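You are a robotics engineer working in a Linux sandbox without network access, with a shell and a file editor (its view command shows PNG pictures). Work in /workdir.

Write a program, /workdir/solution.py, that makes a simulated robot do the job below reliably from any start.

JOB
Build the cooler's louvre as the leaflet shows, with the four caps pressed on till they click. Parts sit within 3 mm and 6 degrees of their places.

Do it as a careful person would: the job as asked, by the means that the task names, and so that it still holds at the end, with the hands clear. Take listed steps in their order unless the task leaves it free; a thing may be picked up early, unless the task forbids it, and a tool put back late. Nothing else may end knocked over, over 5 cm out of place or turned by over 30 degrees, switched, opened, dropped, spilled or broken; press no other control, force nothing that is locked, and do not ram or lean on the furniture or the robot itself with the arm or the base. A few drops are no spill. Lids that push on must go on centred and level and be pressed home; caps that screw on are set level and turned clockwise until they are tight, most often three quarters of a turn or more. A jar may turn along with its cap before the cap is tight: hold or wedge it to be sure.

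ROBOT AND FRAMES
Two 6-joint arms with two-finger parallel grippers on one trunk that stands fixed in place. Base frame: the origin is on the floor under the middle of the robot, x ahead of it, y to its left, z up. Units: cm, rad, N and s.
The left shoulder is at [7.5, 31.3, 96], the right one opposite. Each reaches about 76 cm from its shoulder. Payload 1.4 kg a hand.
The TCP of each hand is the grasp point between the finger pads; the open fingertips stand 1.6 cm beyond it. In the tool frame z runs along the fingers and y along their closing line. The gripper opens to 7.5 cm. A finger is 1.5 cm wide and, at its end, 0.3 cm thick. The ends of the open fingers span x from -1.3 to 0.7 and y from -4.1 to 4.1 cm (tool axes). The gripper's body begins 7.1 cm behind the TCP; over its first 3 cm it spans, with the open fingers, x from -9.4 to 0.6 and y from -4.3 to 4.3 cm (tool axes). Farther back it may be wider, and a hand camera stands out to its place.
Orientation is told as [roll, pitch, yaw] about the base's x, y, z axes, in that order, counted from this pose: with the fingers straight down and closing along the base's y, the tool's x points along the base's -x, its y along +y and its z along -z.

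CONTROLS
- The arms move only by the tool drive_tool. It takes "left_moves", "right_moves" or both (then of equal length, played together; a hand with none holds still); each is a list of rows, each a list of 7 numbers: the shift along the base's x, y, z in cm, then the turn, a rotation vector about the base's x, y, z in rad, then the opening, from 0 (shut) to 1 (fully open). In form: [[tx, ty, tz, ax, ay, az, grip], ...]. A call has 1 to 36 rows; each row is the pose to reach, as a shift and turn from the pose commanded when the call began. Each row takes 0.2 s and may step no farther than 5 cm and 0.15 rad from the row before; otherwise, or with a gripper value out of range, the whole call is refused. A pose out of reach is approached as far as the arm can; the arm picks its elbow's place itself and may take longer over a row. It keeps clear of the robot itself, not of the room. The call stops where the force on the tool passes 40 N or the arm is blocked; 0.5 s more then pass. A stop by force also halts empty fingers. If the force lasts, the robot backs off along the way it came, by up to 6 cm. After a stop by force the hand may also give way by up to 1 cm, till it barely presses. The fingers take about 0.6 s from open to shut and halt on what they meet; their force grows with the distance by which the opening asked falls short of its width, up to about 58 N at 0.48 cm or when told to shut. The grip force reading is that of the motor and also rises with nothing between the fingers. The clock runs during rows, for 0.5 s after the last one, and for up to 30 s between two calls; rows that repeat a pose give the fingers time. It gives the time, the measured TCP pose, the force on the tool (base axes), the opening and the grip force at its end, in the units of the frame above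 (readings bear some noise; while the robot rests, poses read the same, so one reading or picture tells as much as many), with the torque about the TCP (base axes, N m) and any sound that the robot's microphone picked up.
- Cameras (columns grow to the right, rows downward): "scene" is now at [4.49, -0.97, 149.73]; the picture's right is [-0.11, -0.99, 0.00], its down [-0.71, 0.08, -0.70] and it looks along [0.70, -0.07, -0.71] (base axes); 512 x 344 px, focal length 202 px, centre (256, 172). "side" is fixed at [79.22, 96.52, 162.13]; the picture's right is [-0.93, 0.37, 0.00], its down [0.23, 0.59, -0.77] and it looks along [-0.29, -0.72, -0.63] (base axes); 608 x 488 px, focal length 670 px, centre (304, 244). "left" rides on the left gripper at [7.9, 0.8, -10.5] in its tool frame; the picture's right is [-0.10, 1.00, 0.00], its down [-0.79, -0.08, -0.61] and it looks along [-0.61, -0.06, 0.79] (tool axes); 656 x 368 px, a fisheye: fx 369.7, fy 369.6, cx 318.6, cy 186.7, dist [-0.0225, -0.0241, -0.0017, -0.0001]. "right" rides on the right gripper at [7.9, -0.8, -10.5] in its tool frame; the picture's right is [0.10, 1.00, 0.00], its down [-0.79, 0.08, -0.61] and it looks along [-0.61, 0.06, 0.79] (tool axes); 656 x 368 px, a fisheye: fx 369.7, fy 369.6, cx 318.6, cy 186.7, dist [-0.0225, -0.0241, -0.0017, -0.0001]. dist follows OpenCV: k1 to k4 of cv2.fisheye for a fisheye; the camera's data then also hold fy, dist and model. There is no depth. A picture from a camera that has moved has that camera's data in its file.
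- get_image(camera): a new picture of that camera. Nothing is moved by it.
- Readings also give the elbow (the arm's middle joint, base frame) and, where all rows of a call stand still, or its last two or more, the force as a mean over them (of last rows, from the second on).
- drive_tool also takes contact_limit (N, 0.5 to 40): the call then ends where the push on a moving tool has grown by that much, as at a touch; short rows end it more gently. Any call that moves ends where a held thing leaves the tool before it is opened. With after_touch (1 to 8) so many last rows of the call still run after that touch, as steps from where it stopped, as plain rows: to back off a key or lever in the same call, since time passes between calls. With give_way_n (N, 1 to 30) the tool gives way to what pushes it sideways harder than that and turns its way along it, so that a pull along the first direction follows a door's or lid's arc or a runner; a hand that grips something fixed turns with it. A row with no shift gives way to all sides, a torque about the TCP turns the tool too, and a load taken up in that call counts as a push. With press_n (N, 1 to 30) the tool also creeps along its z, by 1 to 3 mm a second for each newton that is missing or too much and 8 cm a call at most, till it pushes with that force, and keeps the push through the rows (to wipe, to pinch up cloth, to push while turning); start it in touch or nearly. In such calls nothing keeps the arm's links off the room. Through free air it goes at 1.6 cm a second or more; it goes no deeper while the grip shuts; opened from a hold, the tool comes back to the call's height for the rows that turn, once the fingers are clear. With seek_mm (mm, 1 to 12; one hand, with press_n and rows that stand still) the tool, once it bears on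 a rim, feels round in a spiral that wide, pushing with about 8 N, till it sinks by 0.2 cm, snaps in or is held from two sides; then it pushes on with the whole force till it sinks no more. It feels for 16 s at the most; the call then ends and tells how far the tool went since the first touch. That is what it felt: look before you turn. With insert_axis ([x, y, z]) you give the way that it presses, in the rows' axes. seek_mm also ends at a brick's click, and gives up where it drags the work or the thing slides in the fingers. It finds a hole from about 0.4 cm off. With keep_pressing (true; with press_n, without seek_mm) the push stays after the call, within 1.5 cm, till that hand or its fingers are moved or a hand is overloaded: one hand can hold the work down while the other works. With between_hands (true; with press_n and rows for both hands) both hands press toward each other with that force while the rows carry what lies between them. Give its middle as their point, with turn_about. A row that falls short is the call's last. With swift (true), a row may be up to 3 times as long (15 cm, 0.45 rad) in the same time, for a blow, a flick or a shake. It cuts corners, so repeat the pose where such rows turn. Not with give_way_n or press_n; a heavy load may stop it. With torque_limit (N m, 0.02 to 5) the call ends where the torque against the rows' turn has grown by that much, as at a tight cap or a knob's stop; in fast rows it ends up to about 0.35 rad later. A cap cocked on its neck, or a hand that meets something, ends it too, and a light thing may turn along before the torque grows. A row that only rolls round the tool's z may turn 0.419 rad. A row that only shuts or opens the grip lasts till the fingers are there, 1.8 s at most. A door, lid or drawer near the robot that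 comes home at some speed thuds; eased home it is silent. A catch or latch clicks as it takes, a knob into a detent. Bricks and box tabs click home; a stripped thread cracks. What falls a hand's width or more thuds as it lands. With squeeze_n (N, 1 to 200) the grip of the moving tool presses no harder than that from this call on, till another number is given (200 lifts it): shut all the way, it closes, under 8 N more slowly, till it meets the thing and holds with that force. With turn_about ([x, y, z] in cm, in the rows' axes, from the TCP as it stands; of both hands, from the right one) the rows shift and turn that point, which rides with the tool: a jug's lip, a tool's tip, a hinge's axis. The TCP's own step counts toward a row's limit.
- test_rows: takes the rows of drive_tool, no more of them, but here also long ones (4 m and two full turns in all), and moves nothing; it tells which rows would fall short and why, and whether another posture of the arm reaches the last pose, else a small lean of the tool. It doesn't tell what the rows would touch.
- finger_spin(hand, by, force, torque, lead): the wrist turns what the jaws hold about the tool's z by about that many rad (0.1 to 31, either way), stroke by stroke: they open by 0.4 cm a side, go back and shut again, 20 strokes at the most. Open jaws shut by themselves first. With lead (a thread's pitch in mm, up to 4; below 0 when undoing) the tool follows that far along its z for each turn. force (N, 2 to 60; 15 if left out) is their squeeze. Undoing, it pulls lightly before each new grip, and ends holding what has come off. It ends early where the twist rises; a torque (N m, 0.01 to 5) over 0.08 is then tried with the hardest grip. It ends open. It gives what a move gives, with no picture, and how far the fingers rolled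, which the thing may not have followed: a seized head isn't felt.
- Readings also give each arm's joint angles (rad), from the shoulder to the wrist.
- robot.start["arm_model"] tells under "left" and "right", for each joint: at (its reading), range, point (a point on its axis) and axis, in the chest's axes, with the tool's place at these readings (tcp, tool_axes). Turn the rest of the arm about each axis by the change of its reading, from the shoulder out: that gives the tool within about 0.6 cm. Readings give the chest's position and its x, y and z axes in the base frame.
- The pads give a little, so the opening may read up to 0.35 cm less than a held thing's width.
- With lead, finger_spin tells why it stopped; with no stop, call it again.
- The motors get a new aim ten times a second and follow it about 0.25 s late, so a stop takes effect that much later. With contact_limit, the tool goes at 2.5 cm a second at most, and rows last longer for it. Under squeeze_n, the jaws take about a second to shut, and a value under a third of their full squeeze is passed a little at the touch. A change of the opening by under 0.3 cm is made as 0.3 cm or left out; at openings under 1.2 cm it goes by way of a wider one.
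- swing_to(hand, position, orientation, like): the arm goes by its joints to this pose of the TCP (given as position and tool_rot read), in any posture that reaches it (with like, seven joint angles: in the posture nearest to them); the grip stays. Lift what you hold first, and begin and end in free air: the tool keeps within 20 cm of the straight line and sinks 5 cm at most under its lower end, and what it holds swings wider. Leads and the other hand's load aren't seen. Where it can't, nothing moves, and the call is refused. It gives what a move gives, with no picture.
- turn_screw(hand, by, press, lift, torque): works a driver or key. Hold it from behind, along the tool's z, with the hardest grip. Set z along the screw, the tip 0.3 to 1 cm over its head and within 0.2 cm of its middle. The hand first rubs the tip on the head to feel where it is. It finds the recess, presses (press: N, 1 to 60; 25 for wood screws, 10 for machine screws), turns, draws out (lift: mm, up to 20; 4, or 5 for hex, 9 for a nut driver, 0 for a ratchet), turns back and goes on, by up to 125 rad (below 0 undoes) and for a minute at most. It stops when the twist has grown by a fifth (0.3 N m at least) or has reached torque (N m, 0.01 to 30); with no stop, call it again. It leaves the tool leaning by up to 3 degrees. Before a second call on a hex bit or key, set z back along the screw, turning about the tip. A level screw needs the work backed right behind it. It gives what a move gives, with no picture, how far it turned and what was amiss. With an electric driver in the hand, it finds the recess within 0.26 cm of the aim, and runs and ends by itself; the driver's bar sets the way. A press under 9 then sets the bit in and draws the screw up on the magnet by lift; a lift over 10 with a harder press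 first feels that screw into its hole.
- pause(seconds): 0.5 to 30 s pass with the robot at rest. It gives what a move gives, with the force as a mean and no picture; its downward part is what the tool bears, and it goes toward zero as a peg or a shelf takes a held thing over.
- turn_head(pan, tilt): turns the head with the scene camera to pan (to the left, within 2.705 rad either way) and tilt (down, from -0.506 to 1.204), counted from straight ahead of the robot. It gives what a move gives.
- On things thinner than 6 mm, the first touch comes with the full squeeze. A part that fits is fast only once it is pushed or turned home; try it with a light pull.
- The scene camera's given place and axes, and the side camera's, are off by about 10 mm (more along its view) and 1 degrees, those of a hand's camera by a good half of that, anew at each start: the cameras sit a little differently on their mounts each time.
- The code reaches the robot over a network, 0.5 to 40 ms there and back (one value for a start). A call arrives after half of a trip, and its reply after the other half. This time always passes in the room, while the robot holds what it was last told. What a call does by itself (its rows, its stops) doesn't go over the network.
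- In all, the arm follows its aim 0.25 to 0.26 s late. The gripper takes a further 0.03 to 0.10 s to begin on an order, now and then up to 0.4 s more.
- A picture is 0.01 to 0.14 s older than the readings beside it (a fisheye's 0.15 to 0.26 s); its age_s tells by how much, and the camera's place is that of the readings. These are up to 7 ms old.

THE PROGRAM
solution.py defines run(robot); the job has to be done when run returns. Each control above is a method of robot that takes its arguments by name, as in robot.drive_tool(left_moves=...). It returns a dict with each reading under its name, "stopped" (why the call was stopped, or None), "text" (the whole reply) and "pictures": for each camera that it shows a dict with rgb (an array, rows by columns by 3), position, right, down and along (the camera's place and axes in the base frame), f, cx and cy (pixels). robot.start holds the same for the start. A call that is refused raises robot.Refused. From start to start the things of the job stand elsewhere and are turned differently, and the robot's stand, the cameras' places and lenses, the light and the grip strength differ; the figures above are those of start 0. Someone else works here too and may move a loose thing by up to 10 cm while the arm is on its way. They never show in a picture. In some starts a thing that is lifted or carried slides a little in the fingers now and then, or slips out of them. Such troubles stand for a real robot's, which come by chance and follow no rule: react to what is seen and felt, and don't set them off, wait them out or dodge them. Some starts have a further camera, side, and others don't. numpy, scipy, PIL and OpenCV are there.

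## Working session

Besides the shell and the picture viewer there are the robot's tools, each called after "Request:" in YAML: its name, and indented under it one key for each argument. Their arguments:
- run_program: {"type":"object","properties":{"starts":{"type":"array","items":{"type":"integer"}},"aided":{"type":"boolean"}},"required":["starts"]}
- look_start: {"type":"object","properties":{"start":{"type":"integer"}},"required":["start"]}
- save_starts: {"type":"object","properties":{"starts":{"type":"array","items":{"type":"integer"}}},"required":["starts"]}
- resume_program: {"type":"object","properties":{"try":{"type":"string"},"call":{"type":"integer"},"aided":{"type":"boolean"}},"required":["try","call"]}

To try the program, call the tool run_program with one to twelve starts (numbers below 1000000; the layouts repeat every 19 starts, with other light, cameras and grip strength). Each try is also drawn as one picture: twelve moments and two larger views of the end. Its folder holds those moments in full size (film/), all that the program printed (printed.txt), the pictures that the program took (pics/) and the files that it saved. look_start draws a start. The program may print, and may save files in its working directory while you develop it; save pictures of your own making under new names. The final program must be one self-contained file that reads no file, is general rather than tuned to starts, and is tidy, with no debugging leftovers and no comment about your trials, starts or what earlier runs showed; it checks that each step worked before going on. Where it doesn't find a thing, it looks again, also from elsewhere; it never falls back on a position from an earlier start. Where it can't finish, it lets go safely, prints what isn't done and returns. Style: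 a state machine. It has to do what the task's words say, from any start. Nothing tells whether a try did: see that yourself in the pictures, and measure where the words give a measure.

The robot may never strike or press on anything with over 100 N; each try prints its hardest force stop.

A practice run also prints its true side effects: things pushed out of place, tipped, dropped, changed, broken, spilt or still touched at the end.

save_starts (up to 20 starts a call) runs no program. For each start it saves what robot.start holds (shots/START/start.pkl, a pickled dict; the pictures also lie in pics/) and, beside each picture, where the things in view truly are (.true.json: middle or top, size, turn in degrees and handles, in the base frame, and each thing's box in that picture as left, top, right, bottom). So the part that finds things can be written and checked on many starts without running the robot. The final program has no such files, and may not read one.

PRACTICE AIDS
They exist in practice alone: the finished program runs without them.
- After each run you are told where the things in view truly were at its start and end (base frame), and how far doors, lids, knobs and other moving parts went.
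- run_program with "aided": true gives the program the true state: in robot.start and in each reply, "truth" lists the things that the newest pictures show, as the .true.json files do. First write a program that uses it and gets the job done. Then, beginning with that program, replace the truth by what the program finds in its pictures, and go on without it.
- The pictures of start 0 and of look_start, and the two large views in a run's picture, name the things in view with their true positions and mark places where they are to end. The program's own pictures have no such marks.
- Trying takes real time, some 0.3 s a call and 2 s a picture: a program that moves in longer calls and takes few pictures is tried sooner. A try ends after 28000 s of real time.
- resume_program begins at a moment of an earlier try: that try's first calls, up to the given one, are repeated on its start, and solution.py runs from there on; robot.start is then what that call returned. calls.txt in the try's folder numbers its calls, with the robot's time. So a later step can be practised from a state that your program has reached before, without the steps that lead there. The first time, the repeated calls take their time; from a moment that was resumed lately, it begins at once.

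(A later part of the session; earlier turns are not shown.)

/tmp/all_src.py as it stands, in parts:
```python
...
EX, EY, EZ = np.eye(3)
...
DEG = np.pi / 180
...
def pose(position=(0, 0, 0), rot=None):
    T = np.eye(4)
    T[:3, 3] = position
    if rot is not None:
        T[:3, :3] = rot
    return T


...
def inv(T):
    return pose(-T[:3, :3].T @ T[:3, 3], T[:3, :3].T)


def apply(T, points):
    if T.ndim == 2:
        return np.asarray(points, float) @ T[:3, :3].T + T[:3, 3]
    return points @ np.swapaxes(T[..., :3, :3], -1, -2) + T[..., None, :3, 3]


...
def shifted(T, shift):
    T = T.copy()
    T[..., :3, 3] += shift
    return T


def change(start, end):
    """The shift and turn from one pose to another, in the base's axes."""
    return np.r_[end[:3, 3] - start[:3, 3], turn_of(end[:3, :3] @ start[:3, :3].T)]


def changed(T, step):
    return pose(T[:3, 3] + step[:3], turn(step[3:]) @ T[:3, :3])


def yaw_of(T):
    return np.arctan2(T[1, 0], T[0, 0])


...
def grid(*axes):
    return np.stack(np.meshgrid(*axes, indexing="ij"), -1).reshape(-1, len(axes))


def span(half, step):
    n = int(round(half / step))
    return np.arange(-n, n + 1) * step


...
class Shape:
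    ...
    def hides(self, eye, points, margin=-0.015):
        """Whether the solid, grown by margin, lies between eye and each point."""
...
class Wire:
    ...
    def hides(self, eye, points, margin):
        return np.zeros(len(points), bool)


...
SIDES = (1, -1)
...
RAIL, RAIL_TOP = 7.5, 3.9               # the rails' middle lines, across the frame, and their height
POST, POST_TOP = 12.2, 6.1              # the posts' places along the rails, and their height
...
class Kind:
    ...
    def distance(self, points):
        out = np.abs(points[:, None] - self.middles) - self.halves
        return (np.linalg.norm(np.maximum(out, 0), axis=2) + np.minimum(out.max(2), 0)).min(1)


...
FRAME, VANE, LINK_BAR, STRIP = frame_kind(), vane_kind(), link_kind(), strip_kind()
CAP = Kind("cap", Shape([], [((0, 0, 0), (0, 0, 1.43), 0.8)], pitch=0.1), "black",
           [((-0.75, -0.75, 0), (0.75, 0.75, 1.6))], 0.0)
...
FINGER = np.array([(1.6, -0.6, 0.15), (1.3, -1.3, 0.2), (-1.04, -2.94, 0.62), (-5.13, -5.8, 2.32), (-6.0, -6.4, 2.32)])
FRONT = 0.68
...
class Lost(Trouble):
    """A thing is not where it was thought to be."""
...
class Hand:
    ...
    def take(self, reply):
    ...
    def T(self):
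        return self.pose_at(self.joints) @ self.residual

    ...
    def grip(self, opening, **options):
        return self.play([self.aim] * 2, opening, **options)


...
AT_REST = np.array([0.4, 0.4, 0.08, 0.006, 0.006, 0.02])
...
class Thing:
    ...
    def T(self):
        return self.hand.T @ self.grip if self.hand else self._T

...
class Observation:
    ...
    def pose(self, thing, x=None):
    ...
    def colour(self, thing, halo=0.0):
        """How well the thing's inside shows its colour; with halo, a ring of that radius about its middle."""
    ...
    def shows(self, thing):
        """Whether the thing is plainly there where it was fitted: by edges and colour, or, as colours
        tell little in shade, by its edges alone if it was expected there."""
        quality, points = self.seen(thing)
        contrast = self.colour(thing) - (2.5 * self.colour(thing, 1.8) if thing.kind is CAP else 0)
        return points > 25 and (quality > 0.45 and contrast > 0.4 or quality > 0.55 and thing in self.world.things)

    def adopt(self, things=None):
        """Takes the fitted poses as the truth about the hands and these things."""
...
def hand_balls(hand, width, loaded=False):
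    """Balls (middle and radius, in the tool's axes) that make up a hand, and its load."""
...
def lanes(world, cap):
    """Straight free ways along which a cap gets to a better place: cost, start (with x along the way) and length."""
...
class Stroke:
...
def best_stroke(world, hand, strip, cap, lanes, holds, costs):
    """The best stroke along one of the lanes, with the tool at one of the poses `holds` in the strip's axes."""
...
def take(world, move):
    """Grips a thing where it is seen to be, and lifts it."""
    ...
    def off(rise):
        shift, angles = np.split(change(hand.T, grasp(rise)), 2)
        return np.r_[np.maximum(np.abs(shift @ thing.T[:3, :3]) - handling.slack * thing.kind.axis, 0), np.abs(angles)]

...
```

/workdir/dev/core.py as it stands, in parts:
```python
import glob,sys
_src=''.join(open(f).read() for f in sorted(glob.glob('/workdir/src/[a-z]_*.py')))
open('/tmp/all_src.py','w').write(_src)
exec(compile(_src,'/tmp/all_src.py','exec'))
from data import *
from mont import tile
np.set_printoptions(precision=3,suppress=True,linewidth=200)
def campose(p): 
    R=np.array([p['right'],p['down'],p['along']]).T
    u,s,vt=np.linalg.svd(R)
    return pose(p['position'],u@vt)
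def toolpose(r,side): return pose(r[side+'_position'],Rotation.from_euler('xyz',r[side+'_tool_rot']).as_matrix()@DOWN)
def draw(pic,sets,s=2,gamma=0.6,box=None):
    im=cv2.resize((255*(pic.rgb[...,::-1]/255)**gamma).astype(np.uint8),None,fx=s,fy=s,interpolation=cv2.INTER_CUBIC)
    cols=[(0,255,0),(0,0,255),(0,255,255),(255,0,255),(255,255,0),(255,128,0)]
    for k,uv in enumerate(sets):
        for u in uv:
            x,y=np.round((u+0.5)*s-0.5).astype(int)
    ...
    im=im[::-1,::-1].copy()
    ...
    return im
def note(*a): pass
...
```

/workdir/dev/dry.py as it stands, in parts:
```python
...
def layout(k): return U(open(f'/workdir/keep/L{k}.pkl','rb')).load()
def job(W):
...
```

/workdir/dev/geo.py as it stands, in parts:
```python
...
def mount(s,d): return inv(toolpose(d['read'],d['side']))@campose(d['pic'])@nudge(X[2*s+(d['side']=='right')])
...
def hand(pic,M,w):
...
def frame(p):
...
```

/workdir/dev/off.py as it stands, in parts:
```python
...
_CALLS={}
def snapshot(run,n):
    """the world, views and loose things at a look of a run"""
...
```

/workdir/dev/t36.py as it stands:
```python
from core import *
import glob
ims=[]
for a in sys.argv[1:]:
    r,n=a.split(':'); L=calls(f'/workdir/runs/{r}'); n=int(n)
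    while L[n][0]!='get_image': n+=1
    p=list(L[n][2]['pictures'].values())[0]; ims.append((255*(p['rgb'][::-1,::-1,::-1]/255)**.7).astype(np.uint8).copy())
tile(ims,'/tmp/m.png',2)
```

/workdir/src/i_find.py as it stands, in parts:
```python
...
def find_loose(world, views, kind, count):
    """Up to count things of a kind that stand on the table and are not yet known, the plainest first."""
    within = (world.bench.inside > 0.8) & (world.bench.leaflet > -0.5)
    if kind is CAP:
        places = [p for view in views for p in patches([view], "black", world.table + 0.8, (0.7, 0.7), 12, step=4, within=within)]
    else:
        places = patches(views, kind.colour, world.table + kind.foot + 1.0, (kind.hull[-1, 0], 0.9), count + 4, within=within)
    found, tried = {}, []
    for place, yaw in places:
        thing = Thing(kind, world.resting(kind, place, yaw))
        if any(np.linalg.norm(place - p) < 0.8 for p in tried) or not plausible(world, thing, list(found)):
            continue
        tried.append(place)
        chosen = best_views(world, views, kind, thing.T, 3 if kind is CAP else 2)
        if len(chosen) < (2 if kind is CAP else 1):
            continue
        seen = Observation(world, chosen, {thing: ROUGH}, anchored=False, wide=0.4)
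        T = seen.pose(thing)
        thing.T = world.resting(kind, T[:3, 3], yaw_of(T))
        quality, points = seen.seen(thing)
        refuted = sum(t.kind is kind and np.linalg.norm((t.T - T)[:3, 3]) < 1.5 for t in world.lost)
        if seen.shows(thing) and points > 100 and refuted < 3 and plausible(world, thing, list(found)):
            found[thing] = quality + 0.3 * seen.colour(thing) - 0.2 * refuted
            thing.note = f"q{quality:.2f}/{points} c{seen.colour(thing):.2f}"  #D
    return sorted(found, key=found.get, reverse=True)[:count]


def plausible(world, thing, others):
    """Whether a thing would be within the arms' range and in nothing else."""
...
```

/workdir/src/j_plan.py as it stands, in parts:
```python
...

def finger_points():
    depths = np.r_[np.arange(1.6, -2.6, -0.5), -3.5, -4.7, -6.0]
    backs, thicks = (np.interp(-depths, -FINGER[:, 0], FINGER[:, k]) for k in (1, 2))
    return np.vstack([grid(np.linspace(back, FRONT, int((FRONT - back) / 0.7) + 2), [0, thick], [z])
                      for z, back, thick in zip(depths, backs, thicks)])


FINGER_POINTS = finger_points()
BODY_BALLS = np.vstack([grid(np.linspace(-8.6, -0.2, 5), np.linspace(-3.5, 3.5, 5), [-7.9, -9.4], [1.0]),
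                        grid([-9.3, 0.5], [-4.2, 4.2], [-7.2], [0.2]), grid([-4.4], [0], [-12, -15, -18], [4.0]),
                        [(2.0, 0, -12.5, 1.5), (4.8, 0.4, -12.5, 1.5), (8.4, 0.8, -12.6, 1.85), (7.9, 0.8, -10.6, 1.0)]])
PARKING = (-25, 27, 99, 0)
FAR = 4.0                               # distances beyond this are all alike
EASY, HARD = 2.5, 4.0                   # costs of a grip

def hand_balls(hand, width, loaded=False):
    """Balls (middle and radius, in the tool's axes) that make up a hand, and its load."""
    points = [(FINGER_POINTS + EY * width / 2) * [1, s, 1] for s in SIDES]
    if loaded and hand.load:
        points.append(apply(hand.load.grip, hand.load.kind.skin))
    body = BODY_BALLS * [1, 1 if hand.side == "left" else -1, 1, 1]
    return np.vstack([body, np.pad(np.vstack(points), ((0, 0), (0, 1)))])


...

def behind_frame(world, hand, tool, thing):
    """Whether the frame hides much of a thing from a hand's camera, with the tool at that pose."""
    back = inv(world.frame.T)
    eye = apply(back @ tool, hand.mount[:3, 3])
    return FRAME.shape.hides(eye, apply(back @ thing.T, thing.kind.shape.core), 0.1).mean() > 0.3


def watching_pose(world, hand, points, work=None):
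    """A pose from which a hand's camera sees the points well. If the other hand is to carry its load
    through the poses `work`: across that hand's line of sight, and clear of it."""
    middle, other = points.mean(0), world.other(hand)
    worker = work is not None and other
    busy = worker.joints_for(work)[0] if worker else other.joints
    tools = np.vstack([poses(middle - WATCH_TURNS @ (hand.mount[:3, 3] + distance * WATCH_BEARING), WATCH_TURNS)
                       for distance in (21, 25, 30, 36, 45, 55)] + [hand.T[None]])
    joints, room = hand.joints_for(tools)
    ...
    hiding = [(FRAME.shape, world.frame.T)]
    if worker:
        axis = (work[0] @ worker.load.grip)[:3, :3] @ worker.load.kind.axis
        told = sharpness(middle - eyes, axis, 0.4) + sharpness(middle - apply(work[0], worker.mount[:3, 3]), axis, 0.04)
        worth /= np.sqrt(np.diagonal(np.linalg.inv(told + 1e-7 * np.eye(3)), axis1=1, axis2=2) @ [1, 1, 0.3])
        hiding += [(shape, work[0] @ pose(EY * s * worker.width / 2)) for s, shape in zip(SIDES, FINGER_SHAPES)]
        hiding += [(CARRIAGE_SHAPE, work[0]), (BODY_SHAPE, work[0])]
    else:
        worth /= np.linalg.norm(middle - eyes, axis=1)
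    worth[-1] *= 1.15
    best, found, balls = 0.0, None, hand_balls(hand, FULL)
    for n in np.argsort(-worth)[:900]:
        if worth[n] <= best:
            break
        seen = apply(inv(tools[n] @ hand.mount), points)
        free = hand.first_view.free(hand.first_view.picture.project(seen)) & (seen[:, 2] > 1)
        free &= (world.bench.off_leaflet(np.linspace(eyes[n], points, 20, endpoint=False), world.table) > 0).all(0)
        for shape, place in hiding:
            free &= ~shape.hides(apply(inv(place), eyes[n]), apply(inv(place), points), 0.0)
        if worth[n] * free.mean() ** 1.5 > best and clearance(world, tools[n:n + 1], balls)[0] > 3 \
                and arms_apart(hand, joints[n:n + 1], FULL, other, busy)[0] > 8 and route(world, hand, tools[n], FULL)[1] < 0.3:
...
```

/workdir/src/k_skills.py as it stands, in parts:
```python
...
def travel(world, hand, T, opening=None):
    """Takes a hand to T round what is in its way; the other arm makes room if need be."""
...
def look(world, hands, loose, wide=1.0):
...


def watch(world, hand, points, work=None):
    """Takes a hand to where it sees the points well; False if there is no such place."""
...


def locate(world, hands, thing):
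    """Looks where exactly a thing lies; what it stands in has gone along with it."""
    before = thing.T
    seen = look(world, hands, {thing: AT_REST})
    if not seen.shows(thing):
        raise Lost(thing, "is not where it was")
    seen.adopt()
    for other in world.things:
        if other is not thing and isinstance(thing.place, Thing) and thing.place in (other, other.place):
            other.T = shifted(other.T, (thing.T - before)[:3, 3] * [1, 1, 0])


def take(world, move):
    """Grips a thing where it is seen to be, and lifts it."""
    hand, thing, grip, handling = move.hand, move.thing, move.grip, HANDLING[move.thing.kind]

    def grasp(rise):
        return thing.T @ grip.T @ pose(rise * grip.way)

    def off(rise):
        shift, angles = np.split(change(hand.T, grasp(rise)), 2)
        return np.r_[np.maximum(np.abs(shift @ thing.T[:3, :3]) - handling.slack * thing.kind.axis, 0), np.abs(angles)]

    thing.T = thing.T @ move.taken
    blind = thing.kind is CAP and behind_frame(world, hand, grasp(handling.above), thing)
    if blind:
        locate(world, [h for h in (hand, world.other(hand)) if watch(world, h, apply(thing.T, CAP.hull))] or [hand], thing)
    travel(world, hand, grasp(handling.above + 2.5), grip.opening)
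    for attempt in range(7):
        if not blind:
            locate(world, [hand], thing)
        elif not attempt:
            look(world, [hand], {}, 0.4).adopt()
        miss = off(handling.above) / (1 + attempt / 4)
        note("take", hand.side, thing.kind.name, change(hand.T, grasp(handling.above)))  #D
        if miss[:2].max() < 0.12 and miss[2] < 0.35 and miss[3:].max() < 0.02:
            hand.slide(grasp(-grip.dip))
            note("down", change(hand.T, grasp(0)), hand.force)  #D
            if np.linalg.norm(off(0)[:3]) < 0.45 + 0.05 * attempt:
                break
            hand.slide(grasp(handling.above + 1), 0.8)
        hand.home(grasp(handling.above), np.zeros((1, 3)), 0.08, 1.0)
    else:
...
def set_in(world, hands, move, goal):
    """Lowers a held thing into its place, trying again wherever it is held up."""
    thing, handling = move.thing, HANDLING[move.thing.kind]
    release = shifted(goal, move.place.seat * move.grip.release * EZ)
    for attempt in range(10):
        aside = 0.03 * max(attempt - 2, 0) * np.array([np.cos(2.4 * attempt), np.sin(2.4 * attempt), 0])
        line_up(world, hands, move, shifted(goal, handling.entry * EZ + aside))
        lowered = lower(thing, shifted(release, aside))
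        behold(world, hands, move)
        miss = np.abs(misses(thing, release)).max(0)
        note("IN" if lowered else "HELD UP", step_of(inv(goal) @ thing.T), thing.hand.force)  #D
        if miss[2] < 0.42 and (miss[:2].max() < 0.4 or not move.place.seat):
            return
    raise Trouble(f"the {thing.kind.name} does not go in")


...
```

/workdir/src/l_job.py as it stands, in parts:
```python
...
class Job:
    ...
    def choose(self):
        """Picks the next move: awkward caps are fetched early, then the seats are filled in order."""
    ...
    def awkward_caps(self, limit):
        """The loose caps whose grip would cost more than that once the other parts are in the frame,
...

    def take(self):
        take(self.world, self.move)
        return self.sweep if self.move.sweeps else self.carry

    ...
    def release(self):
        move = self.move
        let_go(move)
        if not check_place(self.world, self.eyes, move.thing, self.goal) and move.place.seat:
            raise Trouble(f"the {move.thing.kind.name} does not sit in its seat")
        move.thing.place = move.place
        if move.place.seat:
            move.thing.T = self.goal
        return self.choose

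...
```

```bash
cd /workdir/dev; cat > t38.py <<'EOF'
from dry import *
import off
def at(run,snap,n,side):
    W,V,_=snapshot(run,snap); h=W.hands[side=='right']; h.take(off._CALLS[f'/workdir/runs/{run}'][0][n][2]); B=hand_balls(h,h.width); F=inv(W.frame.T)@h.T
    p=apply(F,B[:,:3]); d=FRAME.distance(p)-B[:,3]
    print(run,n,'tcp',F[:3,3].round(1),'tilt',np.degrees(np.arcsin(-F[2,0])).round(0),'cam',p[59].round(1),d[59].round(2))
    for k in np.argsort(d)[:3]: print('   ',k,B[k].round(1),p[k].round(1),d[k].round(2))
    for q in grid([-POST,POST],[-RAIL,RAIL],[POST_TOP]):
        u=apply(inv(F),q)
        if np.linalg.norm(u)<20: print('    post in tool',u.round(1))
if __name__=='__main__':
  at('023_start112',122,125,'right'); at('023_start112',155,160,'right'); at('022_start96',142,146,'left')
EOF
python3 t38.py; python3 t36.py 023_start112:117 023_start112:119 023_start112:122 023_start112:155
```

```text
023_start112 125 tcp [ 9.5 13.1  2.5] tilt 53.0 cam [10.4 -2.   3.4] 0.18
    59 [  8.4  -0.8 -12.6   1.8] [10.4 -2.   3.4] 0.18
    48 [-0.2 -3.5 -7.9  1. ] [13.   7.   7.4] 0.42
    46 [-0.2 -1.8 -7.9  1. ] [11.3  7.   7.4] 0.48
    post in tool [ 0.5 -2.7 -6.7]
023_start112 160 tcp [ 9.6 12.9  2.2] tilt 48.0 cam [10.4 -2.1  4.3] 0.29
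    59 [  8.4  -0.8 -12.6   1.8] [10.4 -2.1  4.3] 0.29
    48 [-0.2 -3.5 -7.9  1. ] [13.1  7.1  7.6] 0.61
    46 [-0.2 -1.8 -7.9  1. ] [11.3  7.1  7.6] 0.61
    post in tool [ 0.6 -2.6 -6.6]
022_start96 146 tcp [14.6 11.3  2.2] tilt 52.0 cam [ 4.8 -0.2  3.4] 1.55
    359 [ 0.7 -1.6 -3.5  0. ] [13.9  7.8  3.8] 0.53
    379 [ 0.7 -1.6 -4.7  0. ] [13.4  7.   4.6] 0.66
    44 [-0.2  0.  -7.9  1. ] [10.9  6.4  7.2] 0.69
    post in tool [  7.1  -9.5 -15.3]
    post in tool [-0.3 -0.4 -5.9]
```

View /tmp/m.png

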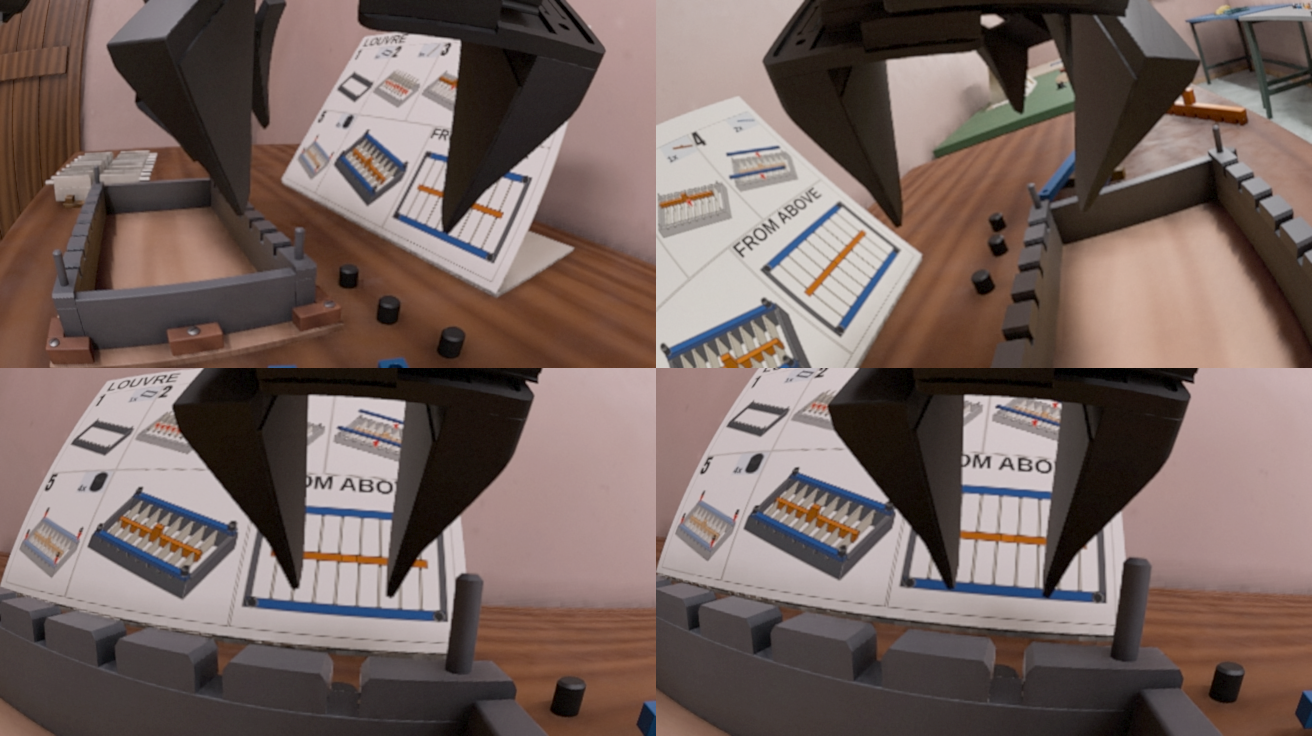

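```bash
cd /workdir/dev; cat > e1.py <<'EOF'
from sub import *
cut('src/j_plan.py','def finger_points','PARKING =','''def finger_points():
    depths = np.r_[np.arange(1.6, -2.6, -0.5), np.arange(-3.0, -6.1, -0.6)]
    backs, thicks = (np.interp(-depths, -FINGER[:, 0], FINGER[:, k]) for k in (1, 2))
    return np.vstack([np.vstack([grid(np.linspace(back, FRONT, int((FRONT - back) / (0.7 if z > -3 else 1.4)) + 2), [0, thick], [z]),
                                 grid([FRONT], np.arange(0.6, thick, 0.6), [z])])
                      for z, back, thick in zip(depths, backs, thicks)])


FINGER_POINTS = finger_points()
CARRIAGE_POINTS = np.vstack([grid([FRONT], span(4.2, 0.7), [-5.9, -6.6, -7.3, -8.0]), grid([-0.3], span(4.2, 0.7), [-5.9])])
BODY_BALLS = np.vstack([grid(np.linspace(-8.6, -0.2, 5), np.linspace(-3.5, 3.5, 5), [-7.9, -9.4], [1.0]),
                        grid([-9.3, 0.5], [-4.2, 4.2], [-7.2], [0.2]), grid([-4.4], [0], [-12, -15, -18], [4.0]),
                        [(2.0, 0, -12.5, 1.5), (4.8, 0.4, -12.5, 1.5), (8.4, 0.8, -12.6, 1.85), (7.9, 0.8, -10.6, 1.0)]])
''')
sub('src/j_plan.py','''* [1, s, 1] for s in SIDES]
    if loaded''','''* [1, s, 1] for s in SIDES] + [CARRIAGE_POINTS]
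    if loaded''')
cut('src/j_plan.py','def behind_frame','def watching_pose','''def hidden(world, hand, tool, thing):
    """Whether other things hide much of a thing from a hand's camera, with the tool at that pose."""
    eye, points = apply(tool, hand.mount[:3, 3]), apply(thing.T, thing.kind.shape.core)
    return np.any([other.kind.shape.hides(apply(inv(other.T), eye), apply(inv(other.T), points), 0.1)
                   for other in world.things if other.kind.shape and other is not thing], 0).mean() > 0.3


''')
sub('src/j_plan.py','''    else:
        worth /= np.linalg.norm(middle - eyes, axis=1)
''','''    else:
        worth /= np.linalg.norm(middle - eyes, axis=1)
        hiding += [(t.kind.shape, t.T) for t in world.things
                   if t.kind in (STRIP, LINK_BAR) and t.kind.distance(apply(inv(t.T), middle[None]))[0] > 0.3]
''')
cut('src/k_skills.py','def locate','def take(','''def locate(world, hands, thing):
    """Looks where exactly a thing lies; what it stands in has gone along with it. False if it is not seen."""
    before = thing.T
    seen = look(world, hands, {thing: AT_REST})
    if not seen.shows(thing):
        return False
    seen.adopt()
    for other in world.things:
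        if other is not thing and isinstance(thing.place, Thing) and thing.place in (other, other.place):
            other.T = shifted(other.T, (thing.T - before)[:3, 3] * [1, 1, 0])
    return True


def eyes_on(world, hand, thing):
    """Takes both hands to where they see a thing well; gives those that do."""
    points = apply(thing.T, thing.kind.sight_points)
    return [h for h in (hand, world.other(hand)) if watch(world, h, points)] or [hand]


''')
cut('src/k_skills.py','''    blind = thing.kind is CAP''','''        miss = off(handling.above)''','''    blind = thing.kind is CAP and (thing.misses or hidden(world, hand, grasp(handling.above), thing))
    if blind and not locate(world, eyes_on(world, hand, thing), thing):
        raise Lost(thing, "is not where it was")
    travel(world, hand, grasp(handling.above + 2.5), grip.opening)
    for attempt in range(7):
        if not (blind and hidden(world, hand, hand.T, thing) or locate(world, [hand], thing) or blind or attempt):
            raise Lost(thing, "is not where it was")
''')
sub('src/k_skills.py','''    for attempt in range(7):
        if not (blind and hidden(world, hand, hand.T, thing) or locate(world, [hand], thing) or blind or attempt):
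            raise Lost(thing, "is not where it was")
''','''    for attempt in range(7):
        seen = not (blind and hidden(world, hand, hand.T, thing)) and locate(world, [hand], thing)
        if not (seen or attempt):
            if not blind:
                raise Lost(thing, "is not where it was")
            look(world, [hand], {}, 0.4).adopt()
''')
sub('src/k_skills.py','''    release = shifted(goal, move.place.seat * move.grip.release * EZ)
''','''    release = shifted(goal, (move.grip.release if move.place.seat else -0.15) * EZ)
''')
sub('src/k_skills.py','''        if miss[2] < 0.42 and (miss[:2].max() < 0.4 or not move.place.seat):
''','''        if miss.max() < (0.42 if move.place.seat else 1.2):
''')
sub('src/l_job.py','''        if move.place.seat:
            move.thing.T = self.goal
''','''        move.thing.T = self.goal if move.place.seat else changed(self.goal, change(self.goal, move.thing.T) * [1, 1, 0, 0, 0, 1])
''')
sub('src/i_find.py','''        refuted = sum(t.kind is kind and np.linalg.norm((t.T - T)[:3, 3]) < 1.5 for t in world.lost)
        if seen.shows(thing) and points > 100 and refuted < 3 and plausible(world, thing, list(found)):
            found[thing] = quality + 0.3 * seen.colour(thing) - 0.2 * refuted
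''','''        thing.misses = sum(t.kind is kind and np.linalg.norm((t.T - T)[:3, 3]) < 1.5 for t in world.lost)
        plainness = quality + 0.3 * seen.colour(thing) - 0.15 * thing.misses
        if seen.shows(thing) and points > 80 and plainness > 0.6 and plausible(world, thing, list(found)):
            found[thing] = plainness
''')
EOF
python3 e1.py; cat > t39.py <<'EOF'
from dry import *
W=layout(0); J=job(W); J.choose(); m=J.move; s=m.stroke; print(m.cost,s.cap.T[:2,3],s.length,yaw_of(s.lane)/DEG,J.awkward_caps(HARD))
m.thing.hand=m.hand; m.thing.grip=inv(m.grip.T)
print(J.awkward_caps(HARD), [(c,yaw_of(T)/DEG,l) for c,T,l in lanes(W,s.cap)])
print(best_stroke(W,m.hand,m.thing,s.cap,lanes(W,s.cap),inv(m.thing.grip)[None],np.zeros(1)))
EOF
python3 t39.py
```

```text
11.664482905385483 [ 66.51  -18.384] 7.5 -164.43884860616598 [(np.float64(inf), <core.Thing object at 0x7ff265033e90>)]
[(np.float64(inf), <core.Thing object at 0x7ff265033e90>)] [(np.float64(1.008539892413176), np.float64(-149.43884860616592), np.float64(3.0)), (np.float64(1.0741320869682291), np.float64(-134.43884860616598), np.float64(3.0)), (np.float64(1.2526595449614917), np.float64(-164.43884860616598), np.float64(4.5)), (np.float64(1.3004889146934124), np.float64(-119.43884860616596), np.float64(3.0)), (np.float64(1.3154933635643973), np.float64(-59.438848606165955), np.float64(3.0)), (np.float64(1.3162956470688452), np.float64(-104.43884860616593), np.float64(3.0)), (np.float64(1.3164721323785986), np.float64(-89.43884860616595), np.float64(3.0)), (np.float64(1.3164996430297407), np.float64(-74.43884860616595), np.float64(3.0)), (np.float64(1.8303704990147474), np.float64(-164.43884860616598), np.float64(3.0)), (np.float64(3.0521239237981455), np.float64(-179.43884860616598), np.float64(18.0)),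 (np.float64(3.1603613680071176), np.float64(-179.43884860616598), np.float64(9.0))]
None
```

```bash
cd /workdir && wc -l src/* && cat build.py && cat dev/rec.py
```

```text
    91 src/a_geom.py
   102 src/b_shape.py
   105 src/c_view.py
   150 src/d_fit.py
    64 src/e_kin.py
   105 src/f_parts.py
   257 src/g_hand.py
   204 src/h_world.py
   209 src/i_find.py
   329 src/j_plan.py
    69 src/j_sweep.py
   284 src/k_skills.py
   265 src/l_job.py
  2234 total
import sys,glob
src=''.join(open(f).read() for f in sorted(glob.glob('/workdir/src/[a-z]_*.py')))
if len(sys.argv)==1: src=''.join(l for l in src.splitlines(True) if not l.rstrip().endswith('#D'))
for f in sys.argv[1:]: src+='\n'+(open(f).read() if f.endswith('.py') else f)
open('/workdir/solution.py','w').write(src.rstrip()+'\n')
compile(src,'solution.py','exec'); print(len(src.split('\n')),'lines')
# ======== development harness
import pickle as _pk, time as _time, traceback as _tb, os as _os
np.set_printoptions(precision=2, suppress=True, linewidth=200)
_LOG = []; _NOTES = []; _SNAPS = {}
def note(*a):
    _NOTES.append(f'[{len(_LOG)-1}] '+' '.join(f'{x:.2f}' if isinstance(x,(float,np.floating)) else str(x) for x in a))
def _lq(seen,v):
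    q=[seen.seen(t,[v]) for t in seen.landmarks[1:]]; n=sum(c for a,c in q)
    return f'{sum(a*c for a,c in q)/max(n,1):.2f}/{n}'
def note_look(seen):
    F=seen.world.frame; W=seen.world
    _SNAPS[len(_LOG)-1]=dict(hands=[dict(mount=h.mount,residual=h.residual,joints=h.joints,width=h.width,lag=h.lag) for h in W.hands],model=W.hands[0].model.x.copy(),
        things=[(t.kind.name,t._T,t.hand and t.hand.side,t.grip,t in W.things,t.seated) for t in seen.shown+[t for t in W.things if t not in seen.shown]],
        loose=[(seen.shown.index(t),seen.sigma.reshape(-1,6)[len(seen.views)+k]) for k,t in enumerate(seen.loose)],views=[v.hand.side for v in seen.views],x=seen.x)
    note('  look',*[f"{v.hand.side[0]}:F{seen.seen(F,[v])[0]:.2f}/{seen.seen(F,[v])[1]} L{_lq(seen,v)}"+''.join(f" t{seen.seen(t,[v])[0]:.2f}/{seen.seen(t,[v])[1]}" for t in seen.loose) for v in seen.views],*[f'c{seen.colour(t):.2f}' for t in seen.loose],'x',seen.x.reshape(-1,6)[:,:3].ravel())
    ims=[]
    for v in seen.views:
        im=cv2.resize((255*(v.picture.rgb[...,::-1]/255)**.7).astype(np.uint8),None,fx=2,fy=2,interpolation=cv2.INTER_CUBIC)
        for x in seen.fit.sights:
            if x.used and x.picture is v.picture:
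                for u in x.pixels(x.outline(seen.fit.sights,900)[0]):
                    a,b=np.round(u*2+.5).astype(int); im[b:b+1,a:a+2]=(0,255,0) if x.key[1] is F else (0,0,255)
        ims.append(im[::-1,::-1])
    cv2.imwrite(f'look{len(_LOG)-1:04d}.jpg',np.vstack(ims),[cv2.IMWRITE_JPEG_QUALITY,85])
def _strip(r): return {k: (v if k != 'pictures' else {c: {a: b for a, b in p.items() if a != 'rgb'} for c, p in v.items()}) for k, v in r.items()}
class _Rec:
    def __init__(s, robot):
        s._r, s.start, s.Refused = robot, robot.start, robot.Refused
        _LOG.append(('start', {}, _strip(robot.start)))
    def __getattr__(s, name):
        def f(**kw):
            try: r = getattr(s._r, name)(**kw)
            except s.Refused as e:
                _LOG.append((name, kw, {'refused': str(e)})); raise
            _LOG.append((name, kw, _strip(r)))
            for k in r:
                if 'sound' in k and r[k]: note('SOUND',r[k])
            return r
        return f
_run = run
def run(robot):
    t0=_time.process_time()
    try: _run(_Rec(robot))
    except Exception: print(_tb.format_exc()[-700:]); note(_tb.format_exc())
    finally:
        note('cpu',_time.process_time()-t0)
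        _pk.dump((_KEPT,_JOBS),open('jobs.pkl','wb')); _pk.dump(_LOG, open('log.pkl', 'wb')); _pk.dump(_SNAPS, open('snaps.pkl', 'wb')); open('notes.txt','w').write('\n'.join(_NOTES)+'\n')
# the job's state at each choice
import io as _io
_KEPT=[]; _JOBS={}
class _P(_pk.Pickler):
    def persistent_id(s,o):
        if isinstance(o,Kind): return ('kind',o.name)
        if isinstance(o,_Rec): return ('robot',)
        if isinstance(o,View): return ('view',o.hand.side)
        if isinstance(o,dict) and 'text' in o: return ('reply',)
        if isinstance(o,Bench):
            if not any(o.__dict__ is k for k in _KEPT): _KEPT.append(o.__dict__)
            return ('bench',len(_KEPT)-1)
        if isinstance(o,Grip): return next((('grip',k.name,h.grips.index(o)) for k,h in HANDLING.items() if o in h.grips),None)
        if isinstance(o,type) and o.__name__ in globals() and o.__module__==Job.__module__: return ('class',o.__name__)
def _keeping(name):
    old=getattr(Job,name)
    def f(self):
        b=_io.BytesIO(); _P(b).dump(self); _JOBS[len(_LOG)-1,name]=b.getvalue()
        try: return old(self)
        finally:
            if name=='report': _pk.dump((_KEPT,_JOBS),open('jobs.pkl','wb'))
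    f.__name__=name; setattr(Job,name,f)
for _n in ('choose','sweep','carry','report'): _keeping(_n)
```

```bash
cd /workdir && cat src/l_job.py
```

```text
# ---------------------------------------------------------------- the job

WANTED = {VANE: 8, STRIP: 2, LINK_BAR: 1, CAP: 4}
PATIENCE = 15                           # failed steps after which the job is given up


def tour(world, places):
    """Pictures from these places of both hands."""
    views = []
    for hand in world.hands:
        for place in places:
            travel(world, hand, lookout(hand, *place), 0.0)
            views.append(hand.view())
        travel(world, hand, lookout(hand, *PARKING))
        hand.parked = True
    return views


def peer(world):
    """Pictures of the table just behind the frame, which its far rail hides from the other places."""
    views = []
    for hand in world.hands:
        for middle in (-9, 0, 9):
            points = apply(world.frame.T, grid(middle + span(4, 2), [0], [-0.4])) + 10 * world.bench.away
            if watch(world, hand, points):
                views.append(hand.view())
        park(world, hand)
    return views


def rounds(world):
    """Pictures of the table, from more and more places."""
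    yield tour(world, LOOKOUTS)
    if world.bench:
        yield peer(world)
    yield tour(world, MORE_LOOKOUTS)


def missing(world, kind):
    return WANTED[kind] - len(world.all(kind))


def take_stock(world, views):
    """Adds the things that the pictures show and that are still missing; True if none is missing then."""
    if not world.all(STAND):
        T = find_vanes(world, views, list(range(8)))
        if T is not None:
            stand = Thing(STAND, T)
            world.things += [stand] + [Thing(VANE, T @ pose([x, 0, VANE.foot]), stand) for x in SLOTS]
    for kind in (STRIP, LINK_BAR, CAP):
        if missing(world, kind):
            world.things += find_loose(world, views, kind, missing(world, kind))
    strips = world.all(STRIP)
    if len(strips) == 2 and not world.all(REST):
        world.things.append(Thing(REST, world.resting(REST, (strips[0].T + strips[1].T)[:3, 3] / 2, yaw_of(strips[0].T))))
    note("found", [len(world.all(kind)) for kind in WANTED], *[f"{c.T[:2, 3]}{getattr(c, 'note', '')}" for c in world.all(CAP)])  #D
    return not any(missing(world, kind) for kind in WANTED)


def seats(world):
    """The frame's seats in the leaflet's order; of a kind, those farthest from the parts come first."""
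    places = {VANE: [(x, 0, 0.75) for x in SLOTS], LINK_BAR: [(0, 0, 1.75)], STRIP: [(0, s * RAIL, RAIL_TOP) for s in SIDES],
              CAP: grid([-POST, POST], [-RAIL, RAIL], [RAIL_TOP + 1.0])}
    found = []
    for kind, points in places.items():
        source = np.mean([thing.T[:3, 3] for thing in world.all(kind)] + [BASES["right"]], axis=0)
        found += sorted((Place(kind, world.frame.T @ pose(p), True) for p in points),
                        key=lambda place: -np.linalg.norm(place.T[:3, 3] - source))
    return found


class Job:
    """The state machine: each state does its step and returns the next state."""

    def __init__(self, robot):
        self.robot, self.world = robot, World(robot)
        self.seats, self.shunned = [], []
        self.move = self.goal = self.eyes = None
        self.troubles = self.strokes = self.searches = 0

    def run(self):
        state = self.survey
        while state:
            note("STATE", state.__name__)  #D
            try:
                state = state()
            except (Trouble, self.robot.Refused, np.linalg.LinAlgError) as trouble:
                note("TROUBLE", str(trouble))  #D
                state = self.recover(trouble) if state != self.finish else self.report

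    def empty_seats(self):
        return [seat for seat in self.seats if not any(thing.place is seat for thing in self.world.things)]

    # ------------------------------------------------------------ states

    def survey(self):
        """Finds the frame, the table and the parts."""
        world, views = self.world, []
        for more in rounds(world):
            for hand in world.hands * (not world.bench):
                own = [view for view in more if view.hand is hand]
                if not views:
                    hand.calibrate([hand.first_view] + own[:2])
                for view in own:
                    view.tool = hand.pose_at(view.joints)
                find_frame(world, own)
            views += more
            if world.frame:
                anchor(world, more if world.bench else views + views)
                world.bench = Bench(world, views)
                if take_stock(world, views):
                    break
        if not world.frame:
            print("The frame was not found.")
            return self.report
        self.seats = seats(world)
        return self.choose

    def search(self):
        """Looks again for the parts that are missing."""
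        views = []
        self.searches += 1
        for more in rounds(self.world):
            anchor(self.world, more)
            views += more
            if take_stock(self.world, views):
                break
        return self.choose

    def choose(self):
        """Picks the next move: awkward caps are fetched early, then the seats are filled in order."""
        world, empty, self.move = self.world, self.empty_seats(), None
        if not empty or self.troubles > PATIENCE:
            return self.finish
        planner, seat = Planner(world, self.shunned), empty[0]
        if self.searches < len(world.lost):
            return self.search
        self.move = self.fetching(planner) if seat.kind is not CAP else None
        if not self.move:
            filled = self.seats[:self.seats.index(seat)]
            things = [thing for thing in world.all(seat.kind) if thing.place not in filled]
            if seat.kind is CAP:
                things = [thing for thing in things if thing.place not in self.seats]
            self.move = cheapest(planner.direct(thing, seat) for thing in things)
            if things and (not self.move or self.move.cost > 7):
                spots = [s for s in empty[1:] if s.kind is VANE] if seat.kind is VANE else table_spots(world, seat.kind)
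                self.move = cheapest([self.move, planner.by_way_of(things, spots, seat)])
        if self.move:
            m = self.move; note("MOVE", m.thing.kind.name, m.hand.side, m.cost, "lean", m.grip.lean, "tilt", np.degrees(np.arcsin(-m.grip.T[2, 0])), m.thing.T[:2, 3], m.place.T[:2, 3], m.place.seat)  #D
            return self.take
        if missing(world, seat.kind) and self.searches < len(world.lost) + 2:
            return self.search
        print(f"No {seat.kind.name} that a hand can bring to its seat was found.")
        return self.finish

    def awkward_caps(self, limit):
        """The loose caps whose grip would cost more than that once the other parts are in the frame,
        each with its cost as things stand (with a strip that is in use put back), the cheapest first."""
        world, now, later = self.world, copy.copy(self.world), copy.copy(self.world)
        now.things = world.things + ([Thing(STRIP, self.move.place.T)] if self.move else [])
        caps = [cap for cap in world.all(CAP) if cap.place is None]
        for _ in range(2):
            later.things = [t for t in world.things if t.kind not in WANTED] + caps + [Thing(LOUVRE, world.frame.T)]
            caps = [cap for cap in caps if taking_cost(later, cap, cap.T) + 1.5 * cap.misses > limit]
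        return sorted(((taking_cost(now, cap, cap.T) + 1.5 * cap.misses, cap) for cap in caps), key=lambda pair: pair[0])

    def fetching(self, planner):
        """A move that brings an awkward cap to a better place: by hand if that is safe, else with a strip."""
        def by_hand(cap):
            return cheapest(planner.direct(cap, spot) for spot in table_spots(self.world, CAP, 5))

        awkward = self.awkward_caps(EASY)
        move = by_hand(awkward[0][1]) if awkward and awkward[0][0] <= HARD else None
        for cost, cap in self.awkward_caps(HARD) if awkward and not move else []:
            move = move or (cost > HARD and self.strokes < 14 and planner.sweeping(cap)) or by_hand(cap)
        return move

    def take(self):
        take(self.world, self.move)
        return self.sweep if self.move.sweeps else self.carry

    def sweep(self):
        """With a strip in hand, sweeps a cap that no hand can take well."""
        world, move = self.world, self.move
        self.strokes += 1
        for cost, cap in self.awkward_caps(HARD):
            if cost > HARD and self.strokes < 16:
                stroke = best_stroke(world, move.hand, move.thing, cap, lanes(world, cap), inv(move.thing.grip)[None], np.zeros(1))
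                if stroke:
                    note("STROKE", cost, cap.T[:2, 3], stroke.cost, yaw_of(stroke.lane) / DEG, stroke.length, np.degrees(np.arcsin(abs(stroke.plough[2, 0]))))  #D
                    cap.misses = 0
                    sweep(world, move, stroke)
                    return self.sweep
        return self.carry

    def carry(self):
        self.goal, self.eyes = bring(self.world, self.move)
        return self.set_in

    def set_in(self):
        set_in(self.world, self.eyes, self.move, self.goal)
        return self.press if self.move.place.seat and self.move.thing.kind is CAP else self.release

    def press(self):
        if not press_home(self.move.hand):
            note("NO CLICK")  #D
            behold(self.world, self.eyes, self.move)
            if misses(self.move.thing, self.goal)[0, 2] > 0.15:
                raise Trouble("the cap did not click home")
        return self.release

    def release(self):
        move = self.move
        let_go(move)
        if not check_place(self.world, self.eyes, move.thing, self.goal) and move.place.seat:
            raise Trouble(f"the {move.thing.kind.name} does not sit in its seat")
        move.thing.place = move.place
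        move.thing.T = self.goal if move.place.seat else changed(self.goal, change(self.goal, move.thing.T) * [1, 1, 0, 0, 0, 1])
        return self.choose

    def recover(self, trouble):
        """The state to go on with after a step has failed."""
        print(f"A step failed: {trouble}.")
        self.troubles += 1
        move = self.move
        if isinstance(trouble, Lost):
            self.world.forget(trouble.thing)
        if not move or self.troubles > 2 * PATIENCE:
            return self.choose
        if not isinstance(trouble, Lost):
            self.shunned.append((move.hand, move.grip))
            move.thing.misses += 1
        if move.hand.load and move.place is move.origin:
            return self.set_down
        return self.back_off

    def back_off(self):
        """Draws the hand up; what it still holds goes back to where it was taken."""
        move = self.move
        move.hand.slide(shifted(move.hand.T, LIFT * EZ), 0.8)
        move.place, move.sweeps = move.origin, False
        return self.carry if move.hand.load else self.choose

    def set_down(self):
        """Lets go of a thing that can't be put back, on whatever lies under it."""
        move, self.move = self.move, None
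        put_down(self.world, move)
        self.world.forget(move.thing)
        return self.choose

    def finish(self):
        for hand in self.world.hands * bool(self.world.bench):
            park(self.world, hand)
        return self.report

    def report(self):
        left = [seat.kind.name for seat in self.empty_seats()]
        if left or not self.seats:
            print("Not done:", ", ".join(f"{left.count(name)} x {name}" for name in dict.fromkeys(left)) or "everything")
        else:
            print("The louvre is built.")


def run(robot):
    Job(robot).run()
```

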